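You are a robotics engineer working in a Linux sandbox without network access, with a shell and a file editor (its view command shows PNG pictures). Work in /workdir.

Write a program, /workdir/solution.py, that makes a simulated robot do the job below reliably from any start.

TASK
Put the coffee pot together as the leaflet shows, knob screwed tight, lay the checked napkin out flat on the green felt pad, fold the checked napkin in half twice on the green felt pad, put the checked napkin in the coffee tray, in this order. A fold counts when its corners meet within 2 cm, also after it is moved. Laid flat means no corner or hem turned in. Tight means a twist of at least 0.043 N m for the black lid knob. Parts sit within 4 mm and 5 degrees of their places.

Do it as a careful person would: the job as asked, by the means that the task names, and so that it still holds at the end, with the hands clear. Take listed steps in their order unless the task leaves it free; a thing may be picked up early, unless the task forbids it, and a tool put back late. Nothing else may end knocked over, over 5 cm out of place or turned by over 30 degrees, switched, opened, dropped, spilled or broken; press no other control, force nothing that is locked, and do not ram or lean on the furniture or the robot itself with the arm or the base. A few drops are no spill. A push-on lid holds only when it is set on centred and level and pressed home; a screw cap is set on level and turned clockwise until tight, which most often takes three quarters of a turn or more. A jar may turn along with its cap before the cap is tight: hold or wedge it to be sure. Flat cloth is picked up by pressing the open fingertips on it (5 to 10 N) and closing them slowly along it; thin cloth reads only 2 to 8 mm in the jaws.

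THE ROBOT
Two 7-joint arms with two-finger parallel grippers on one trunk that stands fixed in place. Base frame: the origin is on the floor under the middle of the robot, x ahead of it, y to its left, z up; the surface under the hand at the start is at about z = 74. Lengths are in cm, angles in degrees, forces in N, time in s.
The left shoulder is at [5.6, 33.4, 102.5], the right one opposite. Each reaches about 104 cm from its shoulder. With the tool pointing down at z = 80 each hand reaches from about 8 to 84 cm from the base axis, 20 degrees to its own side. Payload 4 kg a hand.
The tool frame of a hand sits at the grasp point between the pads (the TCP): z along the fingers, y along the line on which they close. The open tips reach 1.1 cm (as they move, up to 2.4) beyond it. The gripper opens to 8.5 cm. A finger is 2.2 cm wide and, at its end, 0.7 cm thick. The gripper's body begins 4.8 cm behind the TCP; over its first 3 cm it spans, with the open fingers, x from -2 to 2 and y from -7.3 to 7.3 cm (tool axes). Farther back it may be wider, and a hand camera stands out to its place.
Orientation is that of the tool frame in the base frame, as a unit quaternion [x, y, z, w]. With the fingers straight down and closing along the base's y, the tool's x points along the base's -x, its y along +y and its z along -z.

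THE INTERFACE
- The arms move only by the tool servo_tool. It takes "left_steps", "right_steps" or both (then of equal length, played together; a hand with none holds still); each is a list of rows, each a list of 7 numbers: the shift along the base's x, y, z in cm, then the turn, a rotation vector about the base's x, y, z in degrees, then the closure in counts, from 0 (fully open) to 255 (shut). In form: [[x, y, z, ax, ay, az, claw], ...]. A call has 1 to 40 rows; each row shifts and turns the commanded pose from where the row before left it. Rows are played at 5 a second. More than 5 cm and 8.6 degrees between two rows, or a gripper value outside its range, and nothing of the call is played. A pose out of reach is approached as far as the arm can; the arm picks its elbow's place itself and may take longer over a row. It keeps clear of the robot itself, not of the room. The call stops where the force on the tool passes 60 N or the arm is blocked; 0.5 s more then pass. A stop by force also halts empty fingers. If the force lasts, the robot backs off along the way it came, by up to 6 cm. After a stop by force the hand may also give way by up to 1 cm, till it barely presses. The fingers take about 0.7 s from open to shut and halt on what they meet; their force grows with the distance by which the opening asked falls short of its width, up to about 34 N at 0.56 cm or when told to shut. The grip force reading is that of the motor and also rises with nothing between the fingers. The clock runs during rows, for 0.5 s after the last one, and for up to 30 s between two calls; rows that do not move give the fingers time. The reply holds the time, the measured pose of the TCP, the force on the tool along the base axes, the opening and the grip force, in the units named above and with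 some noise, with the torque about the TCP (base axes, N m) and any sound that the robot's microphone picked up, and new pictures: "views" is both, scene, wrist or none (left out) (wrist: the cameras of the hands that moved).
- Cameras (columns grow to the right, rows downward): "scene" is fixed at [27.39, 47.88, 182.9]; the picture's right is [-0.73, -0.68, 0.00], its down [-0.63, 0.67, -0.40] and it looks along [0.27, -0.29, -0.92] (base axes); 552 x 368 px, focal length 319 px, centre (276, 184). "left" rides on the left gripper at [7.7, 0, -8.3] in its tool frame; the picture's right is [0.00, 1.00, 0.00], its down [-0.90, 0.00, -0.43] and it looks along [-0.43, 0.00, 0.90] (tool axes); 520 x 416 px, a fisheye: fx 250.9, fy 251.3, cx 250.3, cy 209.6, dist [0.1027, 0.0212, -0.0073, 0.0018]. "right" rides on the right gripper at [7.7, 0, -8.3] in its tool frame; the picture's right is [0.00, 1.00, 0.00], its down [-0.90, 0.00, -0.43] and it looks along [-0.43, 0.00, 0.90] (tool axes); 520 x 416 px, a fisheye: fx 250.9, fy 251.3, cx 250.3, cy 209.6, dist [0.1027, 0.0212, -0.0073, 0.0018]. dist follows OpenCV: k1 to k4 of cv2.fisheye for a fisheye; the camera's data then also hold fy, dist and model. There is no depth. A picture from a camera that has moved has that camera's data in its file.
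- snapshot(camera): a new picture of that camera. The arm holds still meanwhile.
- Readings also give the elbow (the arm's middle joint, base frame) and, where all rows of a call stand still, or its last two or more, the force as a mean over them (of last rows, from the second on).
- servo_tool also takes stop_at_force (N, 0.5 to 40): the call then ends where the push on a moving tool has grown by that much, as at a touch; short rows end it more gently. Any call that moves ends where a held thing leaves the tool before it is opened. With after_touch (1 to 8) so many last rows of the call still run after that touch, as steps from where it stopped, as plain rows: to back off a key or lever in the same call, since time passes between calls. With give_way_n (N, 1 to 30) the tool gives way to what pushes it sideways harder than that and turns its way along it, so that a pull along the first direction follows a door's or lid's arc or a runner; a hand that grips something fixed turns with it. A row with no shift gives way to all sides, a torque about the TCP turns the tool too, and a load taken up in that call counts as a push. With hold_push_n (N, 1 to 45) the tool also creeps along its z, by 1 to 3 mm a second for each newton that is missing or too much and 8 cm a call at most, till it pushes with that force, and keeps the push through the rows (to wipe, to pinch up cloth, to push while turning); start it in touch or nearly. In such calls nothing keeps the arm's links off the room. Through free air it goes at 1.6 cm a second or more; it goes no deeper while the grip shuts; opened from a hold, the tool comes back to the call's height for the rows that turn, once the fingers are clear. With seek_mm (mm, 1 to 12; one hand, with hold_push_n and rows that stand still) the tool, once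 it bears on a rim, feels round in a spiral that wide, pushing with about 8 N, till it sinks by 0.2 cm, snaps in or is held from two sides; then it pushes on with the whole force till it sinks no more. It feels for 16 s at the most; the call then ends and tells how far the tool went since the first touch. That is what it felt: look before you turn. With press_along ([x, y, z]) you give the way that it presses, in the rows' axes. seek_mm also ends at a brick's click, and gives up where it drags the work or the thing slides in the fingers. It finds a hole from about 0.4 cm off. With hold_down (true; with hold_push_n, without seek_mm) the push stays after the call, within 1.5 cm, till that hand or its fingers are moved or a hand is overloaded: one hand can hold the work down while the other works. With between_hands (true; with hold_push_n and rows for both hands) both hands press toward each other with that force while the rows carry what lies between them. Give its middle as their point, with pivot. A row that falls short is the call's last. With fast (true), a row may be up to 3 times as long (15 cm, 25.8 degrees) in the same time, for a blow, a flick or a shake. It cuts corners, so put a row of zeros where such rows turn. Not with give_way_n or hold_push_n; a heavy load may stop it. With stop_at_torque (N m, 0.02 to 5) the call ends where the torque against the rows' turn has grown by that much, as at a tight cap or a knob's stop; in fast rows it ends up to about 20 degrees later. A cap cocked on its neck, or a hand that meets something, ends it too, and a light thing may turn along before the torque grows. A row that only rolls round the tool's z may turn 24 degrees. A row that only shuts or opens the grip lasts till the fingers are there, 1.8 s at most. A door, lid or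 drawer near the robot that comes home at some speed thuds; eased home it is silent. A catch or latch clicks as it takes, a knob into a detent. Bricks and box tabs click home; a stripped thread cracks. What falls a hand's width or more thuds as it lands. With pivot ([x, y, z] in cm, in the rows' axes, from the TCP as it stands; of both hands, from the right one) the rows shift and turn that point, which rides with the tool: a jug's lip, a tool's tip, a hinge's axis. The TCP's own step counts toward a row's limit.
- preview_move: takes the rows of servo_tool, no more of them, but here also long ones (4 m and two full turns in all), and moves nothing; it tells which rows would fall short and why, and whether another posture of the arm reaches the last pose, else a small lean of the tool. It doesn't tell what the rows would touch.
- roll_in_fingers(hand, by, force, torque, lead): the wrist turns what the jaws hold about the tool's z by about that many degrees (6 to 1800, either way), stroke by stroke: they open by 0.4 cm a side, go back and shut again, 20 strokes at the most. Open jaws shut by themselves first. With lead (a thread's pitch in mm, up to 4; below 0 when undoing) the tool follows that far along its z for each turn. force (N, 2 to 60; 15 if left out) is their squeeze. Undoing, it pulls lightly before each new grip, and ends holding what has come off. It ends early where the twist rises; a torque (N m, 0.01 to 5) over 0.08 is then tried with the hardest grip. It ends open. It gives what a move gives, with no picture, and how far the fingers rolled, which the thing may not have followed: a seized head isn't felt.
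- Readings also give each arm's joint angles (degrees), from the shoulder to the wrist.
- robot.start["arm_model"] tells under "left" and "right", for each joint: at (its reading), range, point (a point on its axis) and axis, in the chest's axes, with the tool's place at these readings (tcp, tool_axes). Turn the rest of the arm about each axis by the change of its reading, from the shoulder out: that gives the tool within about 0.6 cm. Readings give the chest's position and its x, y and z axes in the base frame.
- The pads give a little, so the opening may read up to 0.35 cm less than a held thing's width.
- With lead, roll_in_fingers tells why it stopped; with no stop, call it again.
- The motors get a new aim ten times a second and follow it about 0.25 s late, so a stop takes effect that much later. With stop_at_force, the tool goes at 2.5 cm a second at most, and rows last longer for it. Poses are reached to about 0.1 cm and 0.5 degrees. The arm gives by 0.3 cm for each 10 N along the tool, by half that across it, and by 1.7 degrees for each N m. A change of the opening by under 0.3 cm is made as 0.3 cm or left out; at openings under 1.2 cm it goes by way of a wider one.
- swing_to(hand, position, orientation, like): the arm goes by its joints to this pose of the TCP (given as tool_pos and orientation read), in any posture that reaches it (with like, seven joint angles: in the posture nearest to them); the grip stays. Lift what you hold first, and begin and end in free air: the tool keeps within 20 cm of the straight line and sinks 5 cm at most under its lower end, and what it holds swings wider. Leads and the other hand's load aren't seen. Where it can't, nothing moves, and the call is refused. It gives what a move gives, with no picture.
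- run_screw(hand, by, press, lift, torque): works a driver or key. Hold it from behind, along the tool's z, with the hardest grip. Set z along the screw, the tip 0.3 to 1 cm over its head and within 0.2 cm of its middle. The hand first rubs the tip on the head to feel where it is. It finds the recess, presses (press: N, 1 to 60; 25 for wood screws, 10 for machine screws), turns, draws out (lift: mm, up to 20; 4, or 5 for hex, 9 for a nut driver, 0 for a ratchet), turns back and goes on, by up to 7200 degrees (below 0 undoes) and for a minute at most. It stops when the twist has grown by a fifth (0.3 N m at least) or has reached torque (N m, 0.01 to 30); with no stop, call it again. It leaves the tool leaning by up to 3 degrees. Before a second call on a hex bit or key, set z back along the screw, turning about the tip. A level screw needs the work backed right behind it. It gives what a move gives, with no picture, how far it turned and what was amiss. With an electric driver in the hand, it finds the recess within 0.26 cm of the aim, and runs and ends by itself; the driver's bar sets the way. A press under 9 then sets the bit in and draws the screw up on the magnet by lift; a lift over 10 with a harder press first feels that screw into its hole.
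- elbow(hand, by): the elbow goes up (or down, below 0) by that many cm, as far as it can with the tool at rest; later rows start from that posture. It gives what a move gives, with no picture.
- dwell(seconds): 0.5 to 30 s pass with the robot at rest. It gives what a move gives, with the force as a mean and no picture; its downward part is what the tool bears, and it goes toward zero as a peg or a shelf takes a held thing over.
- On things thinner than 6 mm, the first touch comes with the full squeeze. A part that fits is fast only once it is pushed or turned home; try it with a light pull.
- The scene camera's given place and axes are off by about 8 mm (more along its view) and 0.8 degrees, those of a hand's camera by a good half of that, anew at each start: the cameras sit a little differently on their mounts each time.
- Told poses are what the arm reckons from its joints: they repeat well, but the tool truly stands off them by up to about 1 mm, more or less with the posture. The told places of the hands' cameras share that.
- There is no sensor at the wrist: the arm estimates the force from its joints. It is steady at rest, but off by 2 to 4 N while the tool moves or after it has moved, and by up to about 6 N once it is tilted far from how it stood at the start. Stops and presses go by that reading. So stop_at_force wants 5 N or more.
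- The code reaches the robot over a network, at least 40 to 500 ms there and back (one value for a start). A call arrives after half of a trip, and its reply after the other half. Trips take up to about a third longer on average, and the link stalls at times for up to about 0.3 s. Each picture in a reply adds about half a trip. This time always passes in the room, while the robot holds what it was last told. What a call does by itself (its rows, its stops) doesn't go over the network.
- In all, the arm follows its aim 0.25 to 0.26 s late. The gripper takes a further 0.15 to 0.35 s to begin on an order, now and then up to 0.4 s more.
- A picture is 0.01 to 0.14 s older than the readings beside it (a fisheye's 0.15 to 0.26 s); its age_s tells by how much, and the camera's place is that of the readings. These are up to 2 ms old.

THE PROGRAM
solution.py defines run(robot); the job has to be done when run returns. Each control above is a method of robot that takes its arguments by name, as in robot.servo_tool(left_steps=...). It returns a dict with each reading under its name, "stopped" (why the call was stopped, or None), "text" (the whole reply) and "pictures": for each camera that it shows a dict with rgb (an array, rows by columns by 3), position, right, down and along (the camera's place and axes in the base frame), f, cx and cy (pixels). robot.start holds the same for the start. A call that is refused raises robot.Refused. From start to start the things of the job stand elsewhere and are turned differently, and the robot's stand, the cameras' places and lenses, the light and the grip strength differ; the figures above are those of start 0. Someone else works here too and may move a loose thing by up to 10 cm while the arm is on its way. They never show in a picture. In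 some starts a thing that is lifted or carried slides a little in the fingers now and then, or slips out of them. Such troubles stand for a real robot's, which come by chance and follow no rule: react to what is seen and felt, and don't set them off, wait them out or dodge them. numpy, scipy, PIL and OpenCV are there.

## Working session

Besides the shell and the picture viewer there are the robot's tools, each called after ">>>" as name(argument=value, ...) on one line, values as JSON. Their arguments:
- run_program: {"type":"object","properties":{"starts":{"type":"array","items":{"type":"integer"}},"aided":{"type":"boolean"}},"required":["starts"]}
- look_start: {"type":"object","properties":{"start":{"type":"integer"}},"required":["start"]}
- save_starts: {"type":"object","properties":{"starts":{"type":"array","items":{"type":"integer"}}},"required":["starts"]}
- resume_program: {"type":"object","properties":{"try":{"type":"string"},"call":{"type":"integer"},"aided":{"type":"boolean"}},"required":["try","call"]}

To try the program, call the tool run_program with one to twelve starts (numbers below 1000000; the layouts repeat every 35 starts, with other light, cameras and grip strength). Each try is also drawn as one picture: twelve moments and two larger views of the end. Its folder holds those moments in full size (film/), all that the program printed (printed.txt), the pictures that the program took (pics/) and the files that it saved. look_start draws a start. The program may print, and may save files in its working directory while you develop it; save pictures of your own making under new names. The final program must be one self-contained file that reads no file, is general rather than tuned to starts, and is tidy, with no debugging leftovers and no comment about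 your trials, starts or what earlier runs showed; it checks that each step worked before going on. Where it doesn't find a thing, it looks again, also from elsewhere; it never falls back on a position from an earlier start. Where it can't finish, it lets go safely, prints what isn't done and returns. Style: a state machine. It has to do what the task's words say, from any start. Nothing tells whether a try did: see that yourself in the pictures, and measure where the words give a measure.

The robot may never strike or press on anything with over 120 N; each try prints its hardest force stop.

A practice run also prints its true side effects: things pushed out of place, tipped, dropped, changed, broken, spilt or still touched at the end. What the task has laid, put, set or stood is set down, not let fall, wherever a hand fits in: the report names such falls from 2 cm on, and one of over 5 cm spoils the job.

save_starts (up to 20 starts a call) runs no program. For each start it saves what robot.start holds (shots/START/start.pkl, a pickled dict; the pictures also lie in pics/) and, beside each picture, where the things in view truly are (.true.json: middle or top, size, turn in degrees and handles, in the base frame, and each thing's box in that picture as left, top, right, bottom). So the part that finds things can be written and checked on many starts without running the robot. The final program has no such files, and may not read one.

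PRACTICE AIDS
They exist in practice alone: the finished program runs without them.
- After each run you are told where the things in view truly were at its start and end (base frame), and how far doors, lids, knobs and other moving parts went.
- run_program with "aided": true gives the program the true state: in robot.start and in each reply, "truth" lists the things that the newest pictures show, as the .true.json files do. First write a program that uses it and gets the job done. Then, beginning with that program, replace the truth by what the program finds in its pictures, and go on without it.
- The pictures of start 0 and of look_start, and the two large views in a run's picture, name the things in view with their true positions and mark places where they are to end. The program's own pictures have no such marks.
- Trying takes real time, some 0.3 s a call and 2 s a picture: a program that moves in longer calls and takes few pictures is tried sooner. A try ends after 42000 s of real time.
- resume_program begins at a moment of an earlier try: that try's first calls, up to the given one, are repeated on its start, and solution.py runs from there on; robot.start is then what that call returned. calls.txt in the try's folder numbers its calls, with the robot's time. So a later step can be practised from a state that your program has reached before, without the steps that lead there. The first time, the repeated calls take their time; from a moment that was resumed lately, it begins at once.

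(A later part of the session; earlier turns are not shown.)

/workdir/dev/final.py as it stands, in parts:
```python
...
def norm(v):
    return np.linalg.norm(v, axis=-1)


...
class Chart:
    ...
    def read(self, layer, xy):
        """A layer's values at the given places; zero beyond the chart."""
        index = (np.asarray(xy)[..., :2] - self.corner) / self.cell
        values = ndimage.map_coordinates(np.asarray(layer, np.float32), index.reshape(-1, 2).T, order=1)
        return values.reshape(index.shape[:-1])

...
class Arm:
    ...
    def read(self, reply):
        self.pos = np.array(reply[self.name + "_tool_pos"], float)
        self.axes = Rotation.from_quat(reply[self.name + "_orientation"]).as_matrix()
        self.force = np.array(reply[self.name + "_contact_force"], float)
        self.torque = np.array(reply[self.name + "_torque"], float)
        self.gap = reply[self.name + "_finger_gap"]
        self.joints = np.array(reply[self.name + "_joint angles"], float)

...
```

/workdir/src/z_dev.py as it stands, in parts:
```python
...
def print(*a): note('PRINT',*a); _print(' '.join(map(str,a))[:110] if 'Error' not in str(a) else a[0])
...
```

```bash
cd /workdir && cp dev/final.py solution.py && python3 -c "import ast;ast.parse(open('solution.py').read())" && sed -n 520,1000p dev/final.py
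```

```text
    """Fits a camera's mount and the pad to the pad's edges as seen with the hand turned several ways.

    Returns the mount, the pad and the typical misfit.
    """
    def rectangle(state):
        return Rectangle(state[6:8], state[8], state[9:])

    def misfit(state, edges):
        gaps = []
        for view, pixels in zip(views, edges):
            view.remount(state[:6])
            points = view.on_plane(pixels, PAD_TOP)
            sharpness = 35 * (view.origin[2] - PAD_TOP) / norm(points - view.origin) ** 2
            gaps.append(sharpness * rectangle(state).beyond(points))
        return np.concatenate(gaps + [0.1 * state[:6]])

    state = np.r_[np.zeros(6), pad.centre, pad.yaw, pad.size]
    for reach in (2.0, 1.0, 0.7):
        points, outward = rectangle(state).sides(40)
        edges = []
        for view in views:
            view.remount(state[:6])
            pixels, found = falling_edges(view, at(points, PAD_TOP), at(outward, 0), reach,
                                          lambda rgb: rgb[..., 1] - rgb[..., 0], 6)
            beside, _ = view.colours(at(points[:, None] + outward[:, None] * [[-reach], [reach]], PAD_TOP))
            edges.append(pixels[found & (greenness(beside[:, 0]) > 0.08) & (blueness(beside[:, 1]) < 0.1)])
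        fit = least_squares(misfit, state, args=(edges,), loss="cauchy", f_scale=reach / 8)
        state = fit.x
    return state[:6], rectangle(state), np.median(np.abs(fit.fun)) if len(fit.fun) > 150 else np.inf


TRAY_SIZE, TRAY_RIM, TRAY_FLOOR = np.array([22.5, 21.0]), TABLE + 3.0, TABLE + 0.5


def find_tray(view, centre, pad, within=30, least=0.9):
    """The tray, known by its light, narrow rim around wood yellower than the table; None if it is not in sight."""
    chart = Chart(centre, 36, 0.2)
    rgb, seen = view.colours(at(chart.xy, TRAY_RIM))
    seen &= (pad.beyond(chart.xy) > 0) & (chart.blur(yellowness(rgb), 0.3) > np.percentile(yellowness(rgb)[seen], 75) / 2)
    light = lightness(rgb)
    ridge = seen * np.tanh((chart.blur(light, 0.15) - chart.blur(light, 0.7)) / 0.06)
    yellow = seen * np.tanh((yellowness(rgb) - np.median(yellowness(rgb)[seen])) / 0.05)
    best, best_value = None, 0.0
    for yaw in range(-90, 90, 2):
        beyond = Rectangle(np.zeros(2), yaw, TRAY_SIZE).beyond(Chart((0, 0), 16, chart.cell).xy)
        rim, floor = np.abs(beyond + 0.3) < 0.25, beyond < 0
        match = cv2.filter2D(ridge, -1, rim / rim.sum()) + cv2.filter2D(yellow, -1, floor / floor.sum() / 2)
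        place, value = chart.peak(match * (norm(chart.xy - centre) < within))
        if value > best_value:
            best, best_value = Rectangle(place, yaw, TRAY_SIZE), value
    return best if best_value > least else None


# ---------------------------------------------------------------- the parts of the pot

def paleness(rgb):
    return 0.15 * lightness(rgb) - blueness(rgb)


def darkness(rgb):
    return -0.3 * lightness(rgb)


def coolness(rgb):
    """White enamel and bare metal are less warm than the wood and mostly lighter, but neither blue nor green."""
    return 0.5 * lightness(rgb) - 3 * np.abs(blueness(rgb) - 0.15) - 3 * np.maximum(greenness(rgb) - 0.12, 0)


def greyness(rgb):
    """Marks the least warm part of a patch: the knob with its gleam, but not its shadow."""
    warmth = 0.57 * (rgb[..., 0] + rgb[..., 1]) - rgb[..., 2]
    grey, ground = np.percentile(warmth, [6, 50])
    return np.tanh(2.8 - 6.5 * (warmth - grey) / (ground - grey + 1))


# All parts are round. Each is known by one circle, across which a feature of the colour drops outward.
# A sighting counts from the quality least on.
Ring = namedtuple("Ring", "radius height feature least")
# The jaws, open by gap, take a part at this radius and this deep below its top, and then read width.
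Grasp = namedtuple("Grasp", "radius depth gap width")
# seat is the height of the part's foot over the table once it is in place.
Part = namedtuple("Part", "name radius height seat ring grasp")

POT = Part("pot", 5.5, 12.0, 0.0, Ring(4.2, 12.0, paleness, 0.2), Grasp(4.4, 2.0, 3.0, 0.5))
CHAMBER = Part("filter chamber", 4.6, 8.0, 10.6, Ring(4.12, 8.0, paleness, 0.2), Grasp(4.25, 2.2, 3.0, 0.5))
TAMPER = Part("tamper", 3.3, 5.5, 11.0, Ring(3.3, 0.15, coolness, 0.3), Grasp(0.0, 1.5, 3.2, 1.6))
SIEVE = Part("water sieve", 4.6, 1.9, 17.0, Ring(4.6, 1.9, coolness, 0.3), Grasp(4.0, 1.3, 3.2, 1.1))
LID = Part("lid", 4.6, 3.1, 18.0, Ring(4.6, 1.2, blueness, 0.22), Grasp(0.0, 0.55, 2.5, 0.55))
KNOB = Part("knob", 1.3, 2.3, 20.5, Ring(1.3, 1.6, darkness, 0.17), Grasp(0.0, 1.3, 4.5, 2.55))
# Within the chamber, the tamper shows by its bright head and by the dark gap around its disc.
TAMPER_HEAD = TAMPER._replace(ring=Ring(0.78, 5.5, lightness, 0.3))
TAMPER_DISC = TAMPER._replace(ring=Ring(3.3, 0.15, lightness, 0.25))
# An upturned knob shows its thread.
KNOB_HOLE = KNOB._replace(ring=Ring(0.3, 2.3, darkness, 0.45))
LEAFLET = (CHAMBER, TAMPER, SIEVE, LID, KNOB)
THREAD = 0.3  # how far the knob sinks as it is screwed on
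STROKE = 220  # how far the wrist turns it at a time

# Two parts can come to rest at other tilts than upright. Their profiles list height, radius and whether
# the feature shows from there on.
Figure = namedtuple("Figure", "feature least tilts profile")
FIGURES = {
    CHAMBER: Figure(blueness, 0.7, (60, 92), [(0, 3.8, 1), (1.4, 3.9, 1), (1.41, 4.6, 1), (2.0, 4.45, 1), (5.9, 4.45, 0),
                                              (6.5, 4.45, 1), (7.98, 4.45, 1), (7.99, 4.12, 0), (8.0, 4.12, 0)]),
    KNOB: Figure(greyness, 0.8, (0, 90), [(0, 0.93, 1), (0.4, 0.88, 1), (1.2, 1.27, 1), (1.9, 1.27, 1), (2.3, 0.95, 1)]),
}

Sighting = namedtuple("Sighting", "foot axis quality")


def ring_map(view, chart, ring, foot_z):
    """For each place: how well the ring fits there (up to 1), and how much of it is in sight."""
    rgb, seen = view.colours(at(chart.xy, foot_z + ring.height))
    slope = np.stack(np.gradient(chart.blur(ring.feature(rgb), 0.12), chart.cell), -1)
    slope *= (seen / (norm(slope) + 0.15))[..., None]
    reach = int(ring.radius / chart.cell) + 3
    offsets = chart.cell * (np.moveaxis(np.indices((2 * reach + 1,) * 2), 0, -1) - reach)
    inset = 0.18 if ring.feature is paleness else 0.0  # blurring spreads a thin rim inward
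    band = np.exp(-0.5 * ((norm(offsets) - ring.radius + inset) / 0.12) ** 2)
    band /= band.sum()
    fit = -sum(cv2.filter2D(slope[..., k], -1, band * unit(offsets)[..., k]) for k in range(2))
    return fit, cv2.filter2D(seen.astype(np.float32), -1, band)


def face_fits(view, chart, part, foot_z):
    """For each place: whether what lies within the part's ring has the part's colour (0 to 1)."""
    rgb, _ = view.colours(at(chart.xy, foot_z + part.ring.height))
    blue = chart.blur(blueness(rgb) > 0.17, part.ring.radius / 2)
    if part is LID:
        return np.clip(2 * blue, 0, 1)
    fits = np.clip(1.5 - 2.5 * blue, 0, 1)
    if part is KNOB:
        light = lightness(rgb)
        fits *= np.clip((chart.blur(light, 2.5) - chart.blur(light, 0.6)) / 0.3, 0, 1)
    return fits


def fit_ring(view, ring, foot, axis=UP, loose=False):
    """Refines where a part stands; if loose, also its height and tilt. Quality is the share of the ring that fits."""
    def pose(state):
        return foot + ring.height * axis + state[:3], unit(axis + at(state[3:], 0))

    def misfit(state, rays):
        centre, normal = pose(state)
        hits = view.origin + rays * ((centre - view.origin) @ normal / (rays @ normal))[:, None]
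        return np.r_[norm(hits - centre) - ring.radius, stiffness * state]

    stiffness = np.array([0.03, 0.03, 0.03, 0.3, 0.3] if loose else [0.01, 0.01, 30, 300, 300])
    state, quality = np.zeros(5), 0.0
    tolerance = max(0.12, 1.3 * norm(foot + ring.height * axis - view.origin) / view.focal[0])
    for reach in (4 * tolerance, 2.5 * tolerance):
        centre, normal = pose(state)
        outward = unit(np.cross(at(heading(np.arange(0, 360, 4)), 0), normal))
        points = centre + ring.radius * outward
        pixels, found = falling_edges(view, points, outward, reach, ring.feature, 0.04)
        if found.sum() < 15:
            return Sighting(foot, axis, 0.0)
        fit = least_squares(misfit, state, args=(view.rays(pixels[found]),), loss="soft_l1", f_scale=0.03)
        state = fit.x
        quality = (np.abs(fit.fun[:-5]) < tolerance).sum() / max(view.colours(points[None])[1].sum(), 30)
    centre, normal = pose(state)
    return Sighting(centre - ring.height * normal, normal, quality)


def vacant(chart, part, centre, half, others):
    """The places within half of centre where the part is clear of others, given as (part, foot)."""
    apart = [norm(chart.xy - foot[:2]) > other.radius + part.radius - 1 for other, foot in others]
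    return np.all([(np.abs(chart.xy - centre[:2]) <= half).all(-1), *apart], 0)


def find_part(views, part, centre, half, foot_z=TABLE, others=()):
    """The best sighting of the upright part, within half of centre and clear of others."""
    chart = Chart(centre, np.max(half) + part.ring.radius + 1, 0.15)
    total, weights = 0.0, []
    for view in views:
        fit, seen = ring_map(view, chart, part.ring, foot_z)
        steepness = np.clip(-unit(at(chart.xy, foot_z + part.ring.height) - view.origin)[..., 2], 0, 1) ** 2
        total = total + steepness * fit * face_fits(view, chart, part, foot_z)
        weights.append(steepness * seen)
    score = total / np.maximum(sum(weights), 0.6) * vacant(chart, part, centre, half, others)
    sightings = []
    for _ in range(4):
        place, value = chart.peak(score)
        score *= norm(chart.xy - place) > 1
        view = views[np.argmax([chart.read(weight, place) for weight in weights])]
        sighting = fit_ring(view, part.ring, at(place, foot_z))
        sightings.append(sighting._replace(quality=sighting.quality * value))
    return max(sightings, key=lambda sighting: sighting.quality)


def sag_of(view, part, foot):
    """How far below the given place of its foot the part is seen."""
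    ring, sags = part.ring, np.arange(-1.2, 2.0, 0.03)
    outward = at(heading(np.arange(0, 360, 5)), 0)
    centres = foot + (ring.height - sags)[:, None, None] * UP
    (inner, seen), (outer, seen_too) = (view.colours(centres + (ring.radius + out) * outward) for out in (-0.1, 0.1))
    drop = np.tanh((ring.feature(inner) - ring.feature(outer)) / 0.3) * (seen & seen_too)
    return sags[np.argmax(drop.sum(1) / np.maximum((seen & seen_too).sum(1), 15))]


def sketch(view, chart, level, profile, foot, axis):
    """What a part that stands so would look like on a chart of the view at that level."""
    picture = np.zeros(chart.xy.shape[:2], np.float32)
    circle = at(heading(np.arange(0, 360, 15)), 0) @ np.linalg.svd([axis])[2][::-1]
    rings = [view.on_plane(view.project(foot + height * axis + radius * circle), level) for height, radius, _ in profile]
    cells = np.int32(16 * (np.array(rings)[..., 1::-1] - chart.corner[::-1]) / chart.cell)
    heights = np.array(profile)[:, 0]
    for k in np.argsort(-np.abs(heights[1:] + heights[:-1] - 2 * (view.origin - foot) @ axis)):
        cv2.fillConvexPoly(picture, cv2.convexHull(cells[k:k + 2].reshape(-1, 2)), profile[k][2], shift=4)
    return picture


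def find_stance(view, part, near):
    """The best sighting of the part, upright or fallen over, around a place on the ground."""
    figure, level, cell = FIGURES[part], near[2] + part.radius, part.radius / 25
    for _ in range(2):
        patch, places, whole = (Chart(near, half * cell, cell) for half in (40.1, 20.1, 60.2))
        picture = np.float32(figure.feature(view.colours(at(whole.xy, level))[0]))
        sightings = []
        for tilt in figure.tilts:
            for way in range(0, 360, 4) if tilt % 180 else [0]:
                axis = at(heading(tilt)[1] * heading(way), heading(tilt)[0])
                rise = max(radius * heading(tilt)[1] - height * axis[2] for height, radius, _ in figure.profile)
                foot = at(near - part.height / 2 * axis, near[2] + rise)
                template = patch.blur(sketch(view, patch, level, figure.profile, foot, axis), 0.1)
                place, quality = places.peak(cv2.matchTemplate(picture, template, cv2.TM_CCOEFF_NORMED))
                sightings.append(Sighting(foot + at(place - near[:2], 0), axis, quality))
        best = max(sightings, key=lambda sighting: sighting.quality)
        near = at(best.foot + part.height / 2 * best.axis, near[2])
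    return best


def least_blue(views, points):
    """The blueness at the points in the view that shows least of it: only what is really there is blue in all."""
    looks = [view.colours(points) for view in views]
    return np.nan_to_num(np.min([np.where(seen, blueness(rgb), np.inf) for rgb, seen in looks], 0), posinf=0)


def find_blue_body(views, centre, half, others):
    """The likeliest place for the chamber on its side, within half of centre and clear of others."""
    chart = Chart(centre, np.max(half), 0.4)
    blue = chart.blur(least_blue(views, at(chart.xy, TABLE + CHAMBER.radius)) > 0.17, 2)
    return at(chart.peak(blue * vacant(chart, CHAMBER, centre, half, others))[0], TABLE)


def spout_line(views, foot):
    """The direction in which the pot's spout and handle stand out."""
    directions = heading(np.arange(0, 360, 5))
    blue = least_blue(views, at(foot[:2] + directions[:, None] * np.arange(6.5, 9.1, 0.5)[:, None], foot[2] + 9))
    return directions[np.argmax(blue.mean(1).reshape(2, -1).sum(0))]


# ---------------------------------------------------------------- seeing the napkin

SIDE, CHECK, STRIPE = 31.2, 3.9, 1.1
CURLED = 0.6  # so much of a corner's tip is missing from the outline where it does not lie flat
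HALO = 0.25  # by which the light cloth outshines the dark felt around it

# A point of the outline: the bearing from it into the cloth, how much it looks like a corner of the napkin
# (0 to 1), and how many of that corner's two hems are striped.
Tip = namedtuple("Tip", "place inward likeness stripes")


class Quadrangle(namedtuple("Quadrangle", "corners hems missing waviness")):
    """Corners, anticlockwise from the near right one; side lengths; how much of each corner's tip is not
    seen; and how far the outline strays from the sides."""

    @property
    def centre(self):
        return self.corners.mean(0)

    @property
    def middles(self):
        return (self.corners + np.roll(self.corners, -1, 0)) / 2

    @property
    def yaw(self):
        return float(wrap(bearing(np.roll(self.corners, -1, 0) - self.corners), 90).mean())


def cloth_mask(chart, rgb, seen, on_pad):
    """The cells that hang together with the napkin's red stripes and are neither felt nor wood."""
    rgb = chart.blur(rgb, 0.12)
    red, light = redness(rgb), lightness(rgb)
    stripes = seen & (red - chart.blur(red, 0.9) > 0.012) & (red > np.median(red[seen & ~on_pad]) + 0.03)
    stripes &= largest(chart.depth(~stripes) < 1.7)
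    if stripes.sum() * chart.cell ** 2 < 12:
        return np.zeros_like(seen)
    away = chart.depth(~stripes)
    felt = on_pad & (greenness(rgb) > 0.5 * np.percentile(np.r_[greenness(rgb)[on_pad & seen], 0.2], 90))
    labels = np.full(seen.shape, cv2.GC_PR_BGD, np.uint8)
    labels[chart.depth(away < 2.2) > 1.9] = cv2.GC_PR_FGD
    labels[chart.depth(away < 2.0) > 2.6] = cv2.GC_FGD
    labels[(away > 5.5) | felt | ~seen] = cv2.GC_BGD
    features = np.clip(np.stack([60 * light - 150, 110 + 600 * yellowness(rgb), 110 + 400 * red], -1), 0, 255)
    cv2.grabCut(features.astype(np.uint8), labels, None, None, None, 3, cv2.GC_INIT_WITH_MASK)
    on_wood = (labels % 2 == 1) & ((away < 1) | (light > np.percentile(light[stripes], 20) - 0.2))
    mask = chart.blur(np.where(on_pad, seen & ~felt & (away < 5.5), on_wood), 0.22) > 0.5
    no_sliver = chart.depth(chart.depth(mask) < 0.5) < 1.0
    return ndimage.binary_fill_holes(largest(mask & no_sliver))


class Cloth:
    """The napkin as one picture shows it from above."""

    def __init__(self, view, centre, room):
        self.view = view
        self.chart = chart = Chart(centre, 34, 0.15)
        rgb, seen = view.colours(at(chart.xy, PAD_TOP + 0.1))
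        self.mask = self.pick_out(rgb, seen, room)
        if not self.mask.any():
            raise Trouble("the napkin is not in sight")
        self.red = redness(rgb)
        self.cells = chart.xy[self.mask]
        self.area, self.centre = len(self.cells) * chart.cell ** 2, self.cells.mean(0)
        self.outline = chart.xy[self.mask & (chart.depth(self.mask) < 1.2 * chart.cell)]
        self.whole = chart.read(chart.depth(seen), self.outline).min() > 0.5

    def pick_out(self, rgb, seen, room):
        chart, pad = self.chart, room.pad
        x, y = np.moveaxis(chart.xy - pad.centre, -1, 0)
        table = (x > -pad.size[0] / 2 - 2) & ((x < 24) | (y < -14))
        clear = (np.abs(room.tray.beyond(chart.xy)) > 1.2) & (chart.depth(chart.blur(blueness(rgb), 0.4) < 0.2) > 1.0)
        return cloth_mask(chart, rgb, seen & table & clear, pad.beyond(chart.xy) < -0.6)

    def tips(self):
        """The points of the outline, sharpest first."""
        reach = 3.0
        disc = norm(Chart((0, 0), reach, self.chart.cell).xy) < reach
        angles = 360 * self.chart.read(cv2.filter2D(self.mask.astype(np.float32), -1, disc / disc.sum()), self.outline)
        tips = []
        while angles.min() < 155:
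            place = self.outline[np.argmin(angles)]
            tips.append(self.match_corner(place, bearing(self.cells[norm(self.cells - place) < 5.5].mean(0) - place)))
            angles[norm(self.outline - place) < 3.5] = 360
        return tips

    def match_corner(self, place, inward):
        """Lays the pattern of each of the napkin's corners, with its two hems, over this point of the outline."""
        cell, before, size, play = 0.25, 4, 42, 12
        along = (np.arange(size) - before + 0.5) * cell
        u, v = np.meshgrid(along, along, indexing="ij")
        body = (np.minimum(u, v) > 0.2) & (u + v > 3)
        hems = np.sign(np.minimum(u, v)) * (np.abs(np.abs(np.minimum(u, v)) - 0.65) < 0.35) * (u + v > 3)
        lines = [(along % CHECK < STRIPE) if striped else (along % CHECK > CHECK - STRIPE) for striped in (0, 1)]
        wide = (np.moveaxis(np.indices((size + play + 6,) * 2), 0, -1) - before - play + 0.5) * cell
        red = np.where(self.mask, np.clip(self.red, *np.percentile(self.red[self.mask], [20, 95])),
                       np.median(self.red[self.mask]))
        best = Tip(place, float(inward), 0.0, 0)
        for angle in inward + np.arange(-24, 25, 3):
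            points = place + wide @ heading(np.array([angle - 45, angle + 45]))
            edges = cv2.matchTemplate(self.chart.read(self.mask, points), np.float32(hems / (hems > 0).sum()), cv2.TM_CCORR)
            patch = self.chart.read(red, points)
            for first, second in itertools.product((0, 1), (0, 1)):
                pattern = np.float32(lines[first][:, None] + 1.0) * np.float32(lines[second] + 1.0)
                match = cv2.matchTemplate(patch, pattern, cv2.TM_CCOEFF_NORMED, mask=body.astype(np.uint8))
                likeness = float((np.nan_to_num(match, posinf=0) * np.maximum(edges, 0)).max())
                if likeness > best.likeness:
                    best = best._replace(likeness=likeness, stripes=first + second)
        return best

    def quadrangle(self):
        """Where the outline's four sides meet if they are drawn on straight, and how the outline departs from them."""
        corners = Rectangle.around(self.outline).corners
        for band in (3.5, 1.5, 0.8):
            corners = np.array([self.meeting_point(corners[k], corners[[k - 1, (k + 1) % 4]], band) for k in range(4)])
        hems = np.roll(corners, -1, 0) - corners
        offsets = self.outline[:, None] - corners
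        off_hem = np.abs(np.einsum("nkd,kd->nk", offsets, heading(bearing(hems) + 90))).min(1)
        between = norm(offsets).min(1) > 4.5
        corners += np.sqrt(2) * HALO * unit(corners.mean(0) - corners)
        return Quadrangle(corners, norm(hems) - 2 * HALO, norm(offsets).min(0), off_hem[between].max(initial=0))

    def meeting_point(self, corner, neighbours, band):
        normals, levels = [], []
        for span in neighbours - corner:
            axes = heading(bearing(span) + np.array([0, 90]))
            along, aside = ((self.outline - corner) @ axes.T).T
            near = (along > 0.11 * norm(span)) & (along < 5 + 0.3 * norm(span)) & (np.abs(aside) < band)
            if near.sum() < 12:
                return corner
            slope, offset = np.linalg.lstsq(np.vander(along[near], 2), aside[near])[0]
            normals.append(axes[1] - slope * axes[0])
            levels.append(normals[-1] @ corner + offset)
        return np.linalg.lstsq(normals, levels)[0]


class StowedCloth(Cloth):
    """So much of the napkin as lies within the tray, where all else is yellow wood."""

    def pick_out(self, rgb, seen, room):
        through_rim = self.view.on_plane(self.view.project(at(self.chart.xy, TRAY_FLOOR)), TRAY_RIM)
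        inside = room.tray.beyond(through_rim) < -0.1
        yellow = self.chart.blur(yellowness(rgb), 0.12)
        pale = seen & inside & (yellow < np.percentile(yellow[inside], [25, 75]).mean())
        return ndimage.binary_fill_holes(largest(self.chart.blur(pale, 0.15) > 0.5))


def find_again(before, after, place, expected, reach, turned=0.0, half=5.0, flipped=False):
    """Where the cloth around a place has got to in a later view, by its pattern and its hems, and how alike it looks."""
    def pattern(view, frame, size):
        local = Chart((0, 0), size, cell).xy
        red = redness(view.colours(at(frame.place(local), place[2]))[0])
        check = red[np.abs(local).max(-1) < CHECK / 2]
        return np.float32(np.clip((red - check.mean()) / (check.std() + 1e-4), -1.6, 1.6))

    cell, there = 0.1, Rectangle(expected, turned, None)
    known = pattern(before, Rectangle(place[:2], 0, None), half)
    match = cv2.matchTemplate(pattern(after, there, half + reach), known.T if flipped else known, cv2.TM_CCOEFF_NORMED)
    shift, likeness = Chart((0, 0), reach, cell).peak(match)
    return there.place(shift * (likeness > 0.4)), likeness


def setback(flat, folded, corner):
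    """How far the top layer stays behind the open corner. That layer is the flat napkin's far right quarter, turned over."""
    shape = flat.quadrangle()
    mark = at(shape.corners[1] - 6.4 * heading(shape.yaw - 45), PAD_TOP + 0.1)
    options = []
    for way in bearing(corner - folded.centre) + np.arange(-10, 11, 2):
        found, likeness = find_again(flat.view, folded.view, mark, corner - 7.3 * heading(way), 1.7, way + shape.yaw - 135, 4, True)
        options.append((likeness, norm(np.maximum(heading(way + np.array([-45, 45])) @ (corner - found) - 4.5, 0))))
    return max(options)[1]


# ---------------------------------------------------------------- the state machine

class Machine:
    """Each state is a method that does one step, checks it and returns the next state."""

    patience = 8

    def __init__(self, rig):
        self.rig, self.room = rig, rig.room
        self.visits = Counter()

    def run(self):
        """Runs from the state begin to the end; False where a state has been tried too often."""
        state = self.begin
        while state is not None:
            self.visits[state.__name__] += 1
            if self.visits[state.__name__] > self.patience:
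                with contextlib.suppress(Trouble, self.rig.robot.Refused):
                    self.abandon()
                return False
            try:
                state = state()
            except (Trouble, self.rig.robot.Refused) as trouble:
                print("%s: %s" % (state.__name__, trouble))
                state = self.recover
        return True

    def abandon(self):
        for arm in self.rig.arms:
            self.free_hand(arm)

    def raise_hand(self, arm, by):
        self.rig.move({arm: [arm.within_reach(arm.goal._replace(pos=arm.pos + by * UP))]}, step=1.5)

    def free_hand(self, arm):
        """Opens the fingers a little and draws them back and up."""
        self.rig.grip(arm, min(arm.gap + 1.5, OPEN))
        self.rig.move({arm: [arm.within_reach(arm.goal._replace(pos=arm.pos - 4 * arm.axes[:, 2]))]}, step=1.5)
        self.raise_hand(arm, 5)

    def search_shift(self, state):
        """Nothing at first; then ever other and wider steps aside, for a state that looks for something."""
        return 4 * min(self.visits[state] - 1, 3) * heading(130 * self.visits[state])

    def view_tray(self, near):
        return self.rig.look(self.rig.right, viewpoint(at(near, TABLE), 40, 0, (30, 0)))

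    def sight_tray(self, near):
        tray = find_tray(self.view_tray(near), near, self.room.pad)
        self.room.tray = tray or self.room.tray
        return tray

    def rest_goal(self, arm):
        beside = 0.0 if self.room.pad is None else self.room.pad.centre[1]
        return Goal(np.array([48.0, beside + 36 * arm.side, TABLE + 34]), attitude(0, (14, 0)), OPEN)

    def park(self, arm):
```

>>> run_program(starts=[280,281,282,283,284,285,286,287,288,289,290,291])

```text
start 280: the program ran to its end; ended at 1210 s after 443 calls; force stops 0; side effects: none; picture: runs/108_start280/film.png
truly, at the start (base frame, cm): blue enamel pot middle [68.5, 41.0, 80.0], turned 4.0 degrees; filter chamber middle [67.9, 66.3, 78.0], turned -10.0 degrees; coffee tamper middle [57.4, 54.8, 76.7], turned -101.0 degrees; water sieve middle [46.2, 59.4, 74.9], turned 87.0 degrees; enamel lid middle [40.1, 39.5, 75.5], turned -43.0 degrees; black lid knob middle [46.9, 68.3, 75.1], turned 116.0 degrees; checked napkin middle [49.2, -12.9, 75.8], its own corners [[43.3, -4.1, 74.1], [40.6, -12.7, 74.6], [50.3, -15.0, 79.6], [51.6, -5.1, 74.1]], 20% lying open; green felt pad top [58.0, 15.3, 74.4], turned -90.0 degrees; coffee tray top [84.9, -15.4, 74.5], turned -112.0 degrees
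truly, at the end (base frame, cm): blue enamel pot middle [68.5, 41.1, 80.0], turned 4.0 degrees; filter chamber middle [68.8, 41.0, 88.6], turned -31.0 degrees; enamel lid middle [68.8, 41.0, 93.5], turned 144.0 degrees; black lid knob middle [68.8, 41.0, 95.7], turned 22.0 degrees; checked napkin middle [85.7, -15.8, 74.8], its own corners [[94.7, -11.2, 74.8], [94.4, -10.8, 74.8], [94.8, -11.3, 74.9], [94.6, -11.8, 75.7]], 26% lying open; green felt pad top [58.0, 15.3, 74.4], turned -90.0 degrees; coffee tray top [84.9, -15.4, 74.5], turned -112.0 degrees
lay_by_two: the fingers do not hold the cloth
lay_by_two: the fingers do not hold the cloth

start 281: the program ran to its end; ended at 985 s after 403 calls; force stops 0; side effects: none; picture: runs/108_start281/film.png
truly, at the start (base frame, cm): blue enamel pot middle [65.6, 41.9, 80.0], turned -3.0 degrees; filter chamber middle [72.8, 59.4, 78.0], turned 3.0 degrees; coffee tamper middle [58.7, 53.6, 76.7], turned -78.0 degrees; water sieve middle [44.7, 63.5, 74.9], turned 30.0 degrees; enamel lid middle [44.8, 42.1, 75.5], turned -172.0 degrees; black lid knob middle [55.6, 72.8, 75.1], turned -65.0 degrees; checked napkin middle [49.9, -21.1, 75.7], its own corners [[43.6, -12.6, 74.4], [40.6, -18.7, 75.1], [61.1, -23.3, 74.1], [53.5, -15.2, 74.1]], 23% lying open; green felt pad top [58.0, 15.3, 74.4], turned -90.0 degrees; coffee tray top [83.2, -15.6, 74.5], turned -86.0 degrees
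truly, at the end (base frame, cm): blue enamel pot middle [65.6, 42.0, 80.0], turned -3.0 degrees; filter chamber middle [65.9, 41.9, 88.6], turned 7.0 degrees; water sieve middle [66.1, 41.9, 91.9], turned -113.0 degrees; enamel lid middle [66.0, 41.9, 93.5], turned -56.0 degrees; black lid knob middle [66.0, 41.9, 95.7], turned -174.0 degrees; checked napkin middle [84.5, -16.4, 74.7], its own corners [[90.6, -8.7, 75.2], [90.6, -8.2, 75.4], [90.5, -8.2, 74.7], [90.5, -8.3, 74.6]], 26% lying open; green felt pad top [58.0, 15.3, 74.4], turned -90.0 degrees; coffee tray top [83.2, -15.6, 74.5], turned -86.0 degrees
offer: stopped in row 8 (left hand): the held thing left the tool; the commanded pose is now the measured one
lay_by_two: the fingers do not hold the cloth

start 282: the program ran to its end; ended at 1612 s after 568 calls; force stops 0; side effects: none; picture: runs/108_start282/film.png
truly, at the start (base frame, cm): blue enamel pot middle [73.8, 36.0, 80.0], turned 4.0 degrees; filter chamber middle [73.4, 59.9, 78.0], turned 114.0 degrees; coffee tamper middle [58.1, 40.0, 76.7], turned -81.0 degrees; water sieve middle [55.2, 61.4, 74.9], turned -57.0 degrees; enamel lid middle [46.5, 34.7, 75.5], turned 156.0 degrees; black lid knob middle [70.5, 48.4, 75.1], turned -158.0 degrees; checked napkin middle [56.4, -25.2, 75.9], its own corners [[50.4, -14.8, 74.1], [46.7, -23.6, 74.9], [62.7, -26.1, 75.9], [57.3, -21.1, 74.4]], 20% lying open; green felt pad top [63.0, 10.3, 74.4], turned -90.0 degrees; coffee tray top [82.4, -24.2, 74.5], turned -65.0 degrees; coffee tray middle [82.4, -24.2, 75.5], turned -65.0 degrees
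truly, at the end (base frame, cm): blue enamel pot middle [71.8, 35.4, 80.0], turned 3.0 degrees; filter chamber middle [72.0, 35.4, 88.6], turned 115.0 degrees; water sieve middle [72.1, 35.4, 91.9], turned -153.0 degrees; enamel lid middle [72.1, 35.3, 93.5], turned -28.0 degrees; black lid knob middle [72.1, 35.3, 95.7], turned 57.0 degrees; checked napkin middle [83.7, -24.6, 74.9], its own corners [[93.7, -27.1, 74.9], [93.4, -27.3, 75.4], [93.6, -26.8, 75.2], [92.5, -26.6, 75.7]], 26% lying open; green felt pad top [63.0, 10.3, 74.4], turned -90.0 degrees; coffee tray top [82.4, -24.2, 74.5], turned -65.0 degrees
offer: stopped in row 4 (left hand): the held thing left the tool; the commanded pose is now the measured one
the napkin does not lie folded in the tray

start 283: the program ran to its end; ended at 1742 s after 600 calls; force stops 0; side effects: none; picture: runs/108_start283/film.png
truly, at the start (base frame, cm): blue enamel pot middle [65.5, 25.6, 80.0], turned 5.0 degrees; filter chamber middle [74.2, 49.6, 78.0], turned -169.0 degrees; coffee tamper middle [51.0, 38.2, 76.7], turned -113.0 degrees; water sieve middle [55.7, 50.9, 74.9], turned -74.0 degrees; enamel lid middle [47.4, 23.9, 75.5], turned 102.0 degrees; black lid knob middle [43.2, 39.4, 75.1], turned 148.0 degrees; checked napkin middle [47.8, -29.4, 75.9], its own corners [[45.2, -19.9, 74.1], [38.5, -26.3, 74.2], [52.6, -30.5, 77.5], [50.9, -24.6, 74.7]], 19% lying open; green felt pad top [58.0, 0.3, 74.4], turned -90.0 degrees; coffee tray top [77.7, -37.0, 74.5], turned -113.0 degrees
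truly, at the end (base frame, cm): blue enamel pot middle [65.5, 25.6, 80.0], turned 5.0 degrees; filter chamber middle [65.9, 25.5, 88.6], turned 170.0 degrees; water sieve middle [66.0, 25.4, 91.9], turned -132.0 degrees; enamel lid middle [66.0, 25.5, 93.5], turned 38.0 degrees; black lid knob middle [66.0, 25.5, 95.7], turned 51.0 degrees; checked napkin middle [77.9, -36.7, 74.8], its own corners [[87.2, -32.1, 75.3], [86.9, -31.6, 74.6], [86.5, -31.7, 74.6], [86.7, -32.5, 75.7]], 26% lying open; green felt pad top [58.0, 0.3, 74.4], turned -90.0 degrees; coffee tray top [77.7, -37.0, 74.5], turned -113.0 degrees; coffee tray middle [77.7, -37.0, 75.5], turned -113.0 degrees
offer: stopped in row 9 (left hand): the held thing left the tool; the commanded pose is now the measured one
the corners of the fold do not meet
lay_by_two: the fingers do not hold the cloth

start 284: the program ran to its end; ended at 1859 s after 690 calls; force stops 0; side effects: none; picture: runs/108_start284/film.png
truly, at the start (base frame, cm): blue enamel pot middle [62.9, 25.7, 80.0], turned 3.0 degrees; filter chamber middle [74.4, 39.5, 78.0], turned -179.0 degrees; coffee tamper middle [64.3, 53.5, 76.7], turned -34.0 degrees; water sieve middle [44.0, 41.1, 74.9], turned 82.0 degrees; enamel lid middle [44.2, 28.9, 75.5], turned -4.0 degrees; black lid knob middle [60.3, 38.9, 75.1], turned -51.0 degrees; checked napkin middle [48.8, -38.3, 75.7], its own corners [[39.8, -28.1, 77.2], [38.9, -34.6, 75.0], [57.0, -41.7, 74.1], [51.0, -33.8, 74.7]], 25% lying open; green felt pad top [58.0, 0.3, 74.4], turned -90.0 degrees; coffee tray top [80.2, -31.1, 74.5], turned -54.0 degrees
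truly, at the end (base frame, cm): blue enamel pot middle [62.9, 25.7, 80.0], turned 3.0 degrees; filter chamber middle [63.4, 25.8, 88.6], turned 161.0 degrees; enamel lid middle [63.3, 25.6, 93.5], turned 159.0 degrees; black lid knob middle [63.3, 25.6, 95.7], turned -169.0 degrees; checked napkin middle [80.8, -30.9, 74.9], its own corners [[90.6, -30.2, 74.6], [90.7, -30.7, 75.4], [91.4, -31.3, 75.3], [89.9, -32.1, 75.5]], 27% lying open; green felt pad top [58.0, 0.3, 74.4], turned -90.0 degrees; coffee tray top [80.2, -31.1, 74.5], turned -54.0 degrees
lay_by_one: the fingers do not hold the cloth
lay_by_two: the fingers do not hold the cloth
lay_by_two: the fingers do not hold the cloth
the corners of the fold do not meet
the corners of the fold do not meet

start 285: the program ran to its end; ended at 803 s after 331 calls; force stops 0; side effects: none; picture: runs/108_start285/film.png
truly, at the start (base frame, cm): blue enamel pot middle [67.5, 29.8, 80.0], turned 24.0 degrees; filter chamber middle [75.0, 46.5, 78.0], turned 94.0 degrees; coffee tamper middle [61.5, 45.4, 76.7], turned 124.0 degrees; water sieve middle [51.8, 60.1, 74.9], turned -166.0 degrees; enamel lid middle [47.2, 35.0, 75.5], turned -18.0 degrees; black lid knob middle [51.9, 47.5, 75.1], turned -37.0 degrees; checked napkin middle [56.9, -21.4, 75.5], its own corners [[49.5, -11.1, 74.5], [47.5, -18.6, 75.4], [66.1, -27.6, 74.1], [58.1, -14.6, 75.8]], 24% lying open; green felt pad top [63.0, 5.3, 74.4], turned -90.0 degrees; coffee tray top [89.7, -28.6, 74.5], turned -68.0 degrees
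truly, at the end (base frame, cm): blue enamel pot middle [67.5, 29.9, 80.0], turned 24.0 degrees; filter chamber middle [67.9, 29.9, 88.6], turned 73.0 degrees; enamel lid middle [67.9, 29.9, 93.5], turned 159.0 degrees; black lid knob middle [67.9, 29.9, 95.7], turned -124.0 degrees; checked napkin middle [90.6, -27.9, 74.7], its own corners [[94.8, -18.7, 74.6], [94.9, -19.8, 75.2], [95.3, -18.6, 74.8], [95.4, -18.7, 74.6]], 26% lying open; green felt pad top [63.0, 5.3, 74.4], turned -90.0 degrees; coffee tray top [89.7, -28.6, 74.5], turned -68.0 degrees

start 286: the program ran to its end; ended at 1037 s after 409 calls; force stops 0; side effects: none; picture: runs/108_start286/film.png
truly, at the start (base frame, cm): blue enamel pot middle [65.7, 30.9, 80.0], turned -23.0 degrees; filter chamber middle [64.2, 56.2, 78.0], turned -9.0 degrees; coffee tamper middle [59.9, 45.7, 76.7], turned 90.0 degrees; water sieve middle [45.4, 42.1, 74.9], turned -94.0 degrees; enamel lid middle [45.1, 28.4, 75.5], turned -84.0 degrees; black lid knob middle [46.5, 54.9, 75.1], turned 83.0 degrees; checked napkin middle [48.2, -25.6, 76.1], its own corners [[44.6, -15.5, 74.1], [42.4, -24.4, 76.1], [49.9, -27.5, 78.4], [50.7, -18.9, 75.2]], 19% lying open; green felt pad top [58.0, 5.3, 74.4], turned -90.0 degrees; coffee tray top [82.0, -27.7, 74.5], turned -59.0 degrees
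truly, at the end (base frame, cm): blue enamel pot middle [65.7, 30.9, 80.0], turned -23.0 degrees; filter chamber middle [65.9, 30.7, 88.6], turned -40.0 degrees; water sieve middle [66.0, 30.7, 91.9], turned -119.0 degrees; enamel lid middle [66.1, 30.6, 93.5], turned 93.0 degrees; black lid knob middle [66.1, 30.6, 95.7], turned -26.0 degrees; checked napkin middle [83.1, -27.5, 74.8], its own corners [[92.5, -30.3, 75.3], [93.1, -30.5, 75.1], [93.1, -30.1, 74.9], [92.9, -30.1, 74.8]], 26% lying open; green felt pad top [58.0, 5.3, 74.4], turned -90.0 degrees; coffee tray top [82.0, -27.7, 74.5], turned -59.0 degrees
lay_by_two: the fingers do not hold the cloth

start 287: the program ran to its end; ended at 810 s after 339 calls; force stops 0; side effects: none; picture: runs/108_start287/film.png
truly, at the start (base frame, cm): blue enamel pot middle [68.4, 40.0, 80.0], turned -3.0 degrees; filter chamber middle [67.9, 52.7, 78.0], turned -81.0 degrees; coffee tamper middle [50.1, 54.6, 76.7], turned 36.0 degrees; water sieve middle [50.0, 67.5, 74.9], turned 104.0 degrees; enamel lid middle [46.3, 39.4, 75.5], turned -94.0 degrees; black lid knob middle [62.7, 63.2, 75.1], turned 28.0 degrees; checked napkin middle [48.9, -18.4, 76.1], its own corners [[41.9, -8.6, 74.1], [40.3, -19.7, 74.1], [50.7, -18.5, 80.0], [50.6, -11.0, 74.1]], 20% lying open; green felt pad top [58.0, 15.3, 74.4], turned -90.0 degrees; coffee tray top [75.4, -18.1, 74.5], turned -87.0 degrees
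truly, at the end (base frame, cm): blue enamel pot middle [68.4, 40.0, 80.0], turned -3.0 degrees; filter chamber middle [68.6, 40.0, 88.6], turned -95.0 degrees; water sieve middle [68.8, 40.0, 91.9], turned -57.0 degrees; enamel lid middle [68.8, 39.9, 93.5], turned 120.0 degrees; black lid knob middle [68.8, 39.9, 95.7], turned -45.0 degrees; checked napkin middle [75.3, -17.6, 74.7], its own corners [[82.0, -9.8, 74.8], [82.4, -10.3, 74.8], [82.6, -10.7, 75.1], [82.4, -10.1, 75.3]], 27% lying open; green felt pad top [58.0, 15.3, 74.4], turned -90.0 degrees; coffee tray top [75.4, -18.1, 74.5], turned -87.0 degrees; coffee tray middle [75.4, -18.1, 75.5], turned -87.0 degrees
pick: stopped in row 3 (left hand): the held thing left the tool; the commanded pose is now the measured one

start 288: the program ran to its end; ended at 821 s after 325 calls; force stops 0; side effects: none; picture: runs/108_start288/film.png
truly, at the start (base frame, cm): blue enamel pot middle [70.8, 23.2, 80.0], turned 0.0 degrees; filter chamber middle [67.5, 35.0, 78.0], turned -90.0 degrees; coffee tamper middle [74.7, 47.2, 76.7], turned 142.0 degrees; water sieve middle [50.7, 42.6, 74.9], turned 95.0 degrees; enamel lid middle [52.0, 21.6, 75.5], turned -84.0 degrees; black lid knob middle [51.5, 30.7, 75.1], turned 150.0 degrees; checked napkin middle [51.8, -40.8, 75.6], its own corners [[45.0, -32.5, 74.1], [41.5, -40.5, 75.0], [62.3, -44.3, 74.2], [52.2, -35.5, 74.8]], 23% lying open; green felt pad top [58.0, -4.7, 74.4], turned -90.0 degrees; coffee tray top [87.5, -28.6, 74.5], turned -118.0 degrees
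truly, at the end (base frame, cm): blue enamel pot middle [70.8, 23.2, 80.0], turned 0.0 degrees; filter chamber middle [71.2, 23.1, 88.6], turned -108.0 degrees; water sieve middle [71.2, 23.1, 91.9], turned 34.0 degrees; enamel lid middle [71.1, 23.2, 93.5], turned 114.0 degrees; black lid knob middle [71.1, 23.2, 95.7], turned 67.0 degrees; checked napkin middle [89.2, -29.1, 74.8], its own corners [[98.5, -25.6, 75.0], [98.0, -24.6, 74.6], [98.3, -24.9, 74.6], [98.6, -26.1, 74.9]], 26% lying open; green felt pad top [58.0, -4.7, 74.4], turned -90.0 degrees; coffee tray top [87.5, -28.6, 74.5], turned -118.0 degrees

start 289: the program ran to its end; ended at 953 s after 407 calls; force stops 0; side effects: none; picture: runs/108_start289/film.png
truly, at the start (base frame, cm): blue enamel pot middle [65.2, 29.8, 80.0], turned 15.0 degrees; filter chamber middle [67.0, 51.6, 78.0], turned 1.0 degrees; coffee tamper middle [55.9, 44.4, 76.7], turned -82.0 degrees; water sieve middle [53.6, 57.3, 74.9], turned 31.0 degrees; enamel lid middle [43.4, 31.3, 75.5], turned -128.0 degrees; black lid knob middle [47.9, 42.5, 75.1], turned -133.0 degrees; checked napkin middle [49.0, -24.4, 76.2], its own corners [[44.4, -15.5, 74.1], [39.8, -23.6, 75.0], [56.9, -28.3, 74.5], [50.9, -19.0, 74.2]], 18% lying open; green felt pad top [58.0, 5.3, 74.4], turned -90.0 degrees; coffee tray top [76.8, -27.1, 74.5], turned -92.0 degrees
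truly, at the end (base frame, cm): blue enamel pot middle [65.2, 29.9, 80.0], turned 15.0 degrees; filter chamber middle [65.5, 30.0, 88.6], turned -24.0 degrees; enamel lid middle [65.6, 29.9, 93.5], turned 56.0 degrees; black lid knob middle [65.6, 29.9, 95.7], turned 166.0 degrees; checked napkin middle [76.6, -26.1, 74.8], its own corners [[84.1, -19.4, 74.8], [84.7, -19.1, 74.6], [84.5, -19.8, 74.6], [84.7, -19.9, 74.7]], 26% lying open; green felt pad top [58.0, 5.3, 74.4], turned -90.0 degrees; coffee tray top [76.8, -27.1, 74.5], turned -92.0 degrees; coffee tray middle [76.8, -27.1, 75.5], turned -92.0 degrees
offer: stopped in row 6 (left hand): the held thing left the tool; the commanded pose is now the measured one
lay_by_two: the fingers do not hold the cloth

start 290: the program ran to its end; ended at 1937 s after 653 calls; force stops 0; side effects: none; picture: runs/108_start290/film.png
truly, at the start (base frame, cm): blue enamel pot middle [69.4, 38.9, 80.0], turned -15.0 degrees; filter chamber middle [72.1, 59.3, 78.0], turned -70.0 degrees; coffee tamper middle [57.6, 63.0, 76.7], turned -3.0 degrees; water sieve middle [50.7, 48.4, 74.9], turned -80.0 degrees; enamel lid middle [48.2, 33.3, 75.5], turned -44.0 degrees; black lid knob middle [46.2, 62.5, 75.1], turned -40.0 degrees; checked napkin middle [56.6, -26.0, 75.5], its own corners [[48.7, -13.9, 74.1], [46.5, -22.2, 74.7], [63.4, -32.3, 74.1], [62.2, -20.2, 74.4]], 31% lying open; green felt pad top [63.0, 10.3, 74.4], turned -90.0 degrees; coffee tray top [82.4, -24.0, 74.5], turned -72.0 degrees
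truly, at the end (base frame, cm): blue enamel pot middle [69.6, 39.0, 80.0], turned -17.0 degrees; filter chamber middle [69.8, 38.8, 88.6], turned -68.0 degrees; water sieve middle [69.9, 38.8, 91.9], turned -177.0 degrees; enamel lid middle [69.9, 38.8, 93.5], turned 132.0 degrees; black lid knob middle [69.9, 38.8, 95.7], turned -149.0 degrees; checked napkin middle [82.6, -24.0, 74.8], its own corners [[87.4, -16.2, 75.4], [88.1, -15.4, 74.8], [88.6, -15.6, 74.7], [88.5, -15.4, 74.7]], 26% lying open; green felt pad top [63.0, 10.3, 74.4], turned -90.0 degrees; coffee tray top [82.4, -24.0, 74.5], turned -72.0 degrees
lay_by_two: the fingers do not hold the cloth
the corners of the fold do not meet
lay_by_two: the fingers do not hold the cloth
lay_by_two: the fingers do not hold the cloth

start 291: the program ran to its end; ended at 2740 s after 1010 calls; force stops 0; side effects: none; picture: runs/108_start291/film.png
truly, at the start (base frame, cm): blue enamel pot middle [71.1, 21.6, 80.0], turned 2.0 degrees; filter chamber middle [74.5, 39.7, 78.0], turned -148.0 degrees; coffee tamper middle [48.2, 49.2, 76.7], turned -108.0 degrees; water sieve middle [48.1, 35.1, 74.9], turned -69.0 degrees; enamel lid middle [42.0, 20.2, 75.5], turned -169.0 degrees; black lid knob middle [58.9, 41.3, 75.1], turned 66.0 degrees; checked napkin middle [49.3, -39.8, 75.9], its own corners [[46.1, -30.7, 74.1], [40.6, -36.5, 74.1], [53.1, -41.2, 78.1], [56.5, -35.7, 74.7]], 20% lying open; green felt pad top [58.0, -4.7, 74.4], turned -90.0 degrees; coffee tray top [88.7, -34.3, 74.5], turned -57.0 degrees
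truly, at the end (base frame, cm): blue enamel pot middle [71.1, 21.6, 80.0], turned 2.0 degrees; filter chamber middle [71.5, 21.6, 88.6], turned -170.0 degrees; water sieve middle [71.5, 21.5, 91.9], turned 140.0 degrees; enamel lid middle [71.4, 21.5, 93.5], turned 24.0 degrees; black lid knob middle [71.4, 21.5, 95.7], turned -19.0 degrees; checked napkin middle [90.5, -34.3, 74.8], its own corners [[100.9, -35.3, 74.6], [99.7, -36.4, 74.9], [100.5, -35.6, 74.8], [100.7, -36.0, 74.6]], 26% lying open; green felt pad top [58.0, -4.7, 74.4], turned -90.0 degrees; coffee tray top [88.7, -34.3, 74.5], turned -57.0 degrees
the corners of the fold do not meet
the corners of the fold do not meet
the napkin does not lie folded in the tray
lay_by_two: the fingers do not hold the cloth
lay_by_two: the fingers do not hold the cloth
lay_by_two: the fingers do not hold the cloth
lay_by_two: the fingers do not hold the cloth
lay_by_two: the fingers do not hold the cloth
lay_by_two: the fingers do not hold the cloth
```

```bash
cd /workdir && ls runs/108_start284 && cat > dev/ev.py <<'EOF'
import numpy as np, itertools
D={280:([[94.7, -11.2, 74.8], [94.4, -10.8, 74.8], [94.8, -11.3, 74.9], [94.6, -11.8, 75.7]],(68.5,41.1,4),[(68.8,41.0)]),
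281:([[90.6, -8.7, 75.2], [90.6, -8.2, 75.4], [90.5, -8.2, 74.7], [90.5, -8.3, 74.6]],(65.6,42.0,-3),[(65.9,41.9),(66.1,41.9),(66,41.9)]),
282:([[93.7, -27.1, 74.9], [93.4, -27.3, 75.4], [93.6, -26.8, 75.2], [92.5, -26.6, 75.7]],(71.8,35.4,3),[(72,35.4),(72.1,35.4),(72.1,35.3)]),
283:([[87.2, -32.1, 75.3], [86.9, -31.6, 74.6], [86.5, -31.7, 74.6], [86.7, -32.5, 75.7]],(65.5,25.6,5),[(65.9,25.5),(66,25.4),(66,25.5)]),
284:([[90.6, -30.2, 74.6], [90.7, -30.7, 75.4], [91.4, -31.3, 75.3], [89.9, -32.1, 75.5]],(62.9,25.7,3),[(63.4,25.8),(63.3,25.6)]),
285:([[94.8, -18.7, 74.6], [94.9, -19.8, 75.2], [95.3, -18.6, 74.8], [95.4, -18.7, 74.6]],(67.5,29.9,24),[(67.9,29.9)]),
286:([[92.5, -30.3, 75.3], [93.1, -30.5, 75.1], [93.1, -30.1, 74.9], [92.9, -30.1, 74.8]],(65.7,30.9,-23),[(65.9,30.7),(66,30.7),(66.1,30.6)]),
287:([[82.0, -9.8, 74.8], [82.4, -10.3, 74.8], [82.6, -10.7, 75.1], [82.4, -10.1, 75.3]],(68.4,40,-3),[(68.6,40),(68.8,40),(68.8,39.9)]),
288:([[98.5, -25.6, 75.0], [98.0, -24.6, 74.6], [98.3, -24.9, 74.6], [98.6, -26.1, 74.9]],(70.8,23.2,0),[(71.2,23.1),(71.1,23.2)]),
289:([[84.1, -19.4, 74.8], [84.7, -19.1, 74.6], [84.5, -19.8, 74.6], [84.7, -19.9, 74.7]],(65.2,29.9,15),[(65.5,30),(65.6,29.9)]),
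290:([[87.4, -16.2, 75.4], [88.1, -15.4, 74.8], [88.6, -15.6, 74.7], [88.5, -15.4, 74.7]],(69.6,39,-17),[(69.8,38.8),(69.9,38.8)]),
291:([[100.9, -35.3, 74.6], [99.7, -36.4, 74.9], [100.5, -35.6, 74.8], [100.7, -36.0, 74.6]],(71.1,21.6,2),[(71.5,21.6),(71.5,21.5),(71.4,21.5)])}
for s,(c,p,parts) in D.items():
    c=np.array(c); ax=np.array(p[:2])+0.3*np.array([np.cos(np.radians(p[2])),np.sin(np.radians(p[2]))])
    print(s, 'spread %.2f'%max(np.linalg.norm(a-b) for a,b in itertools.combinations(c,2)), [round(float(np.linalg.norm(a-b)),1) for a,b in itertools.combinations(c,2)], [round(float(np.linalg.norm(np.array(q)-ax)),2) for q in parts])
EOF
python3 dev/ev.py
```

```text
calls.txt
film
film.png
pics
printed.txt
solution.py
280 spread 1.36 [0.5, 0.2, 1.1, 0.6, 1.4, 1.0] [0.12]
281 spread 0.81 [0.5, 0.7, 0.7, 0.7, 0.8, 0.1] [0.08, 0.22, 0.13]
282 spread 1.53 [0.6, 0.4, 1.5, 0.6, 1.2, 1.2] [0.1, 0.02, 0.12]
283 spread 1.44 [0.9, 1.1, 0.8, 0.4, 1.4, 1.4] [0.16, 0.3, 0.24]
284 spread 2.22 [0.9, 1.5, 2.2, 0.9, 1.6, 1.7] [0.22, 0.15]
285 spread 1.35 [1.3, 0.5, 0.6, 1.3, 1.3, 0.2] [0.18]
286 spread 0.75 [0.7, 0.7, 0.7, 0.4, 0.5, 0.2] [0.11, 0.09, 0.22]
287 spread 1.12 [0.6, 1.1, 0.7, 0.5, 0.5, 0.7] [0.1, 0.1, 0.13]
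288 spread 1.64 [1.2, 0.8, 0.5, 0.4, 1.6, 1.3] [0.14, 0.0]
289 spread 0.81 [0.7, 0.6, 0.8, 0.7, 0.8, 0.2] [0.02, 0.13]
290 spread 1.53 [1.2, 1.5, 1.5, 0.5, 0.4, 0.2] [0.14, 0.11]
291 spread 1.66 [1.7, 0.5, 0.7, 1.1, 1.1, 0.5] [0.1, 0.15, 0.11]
```

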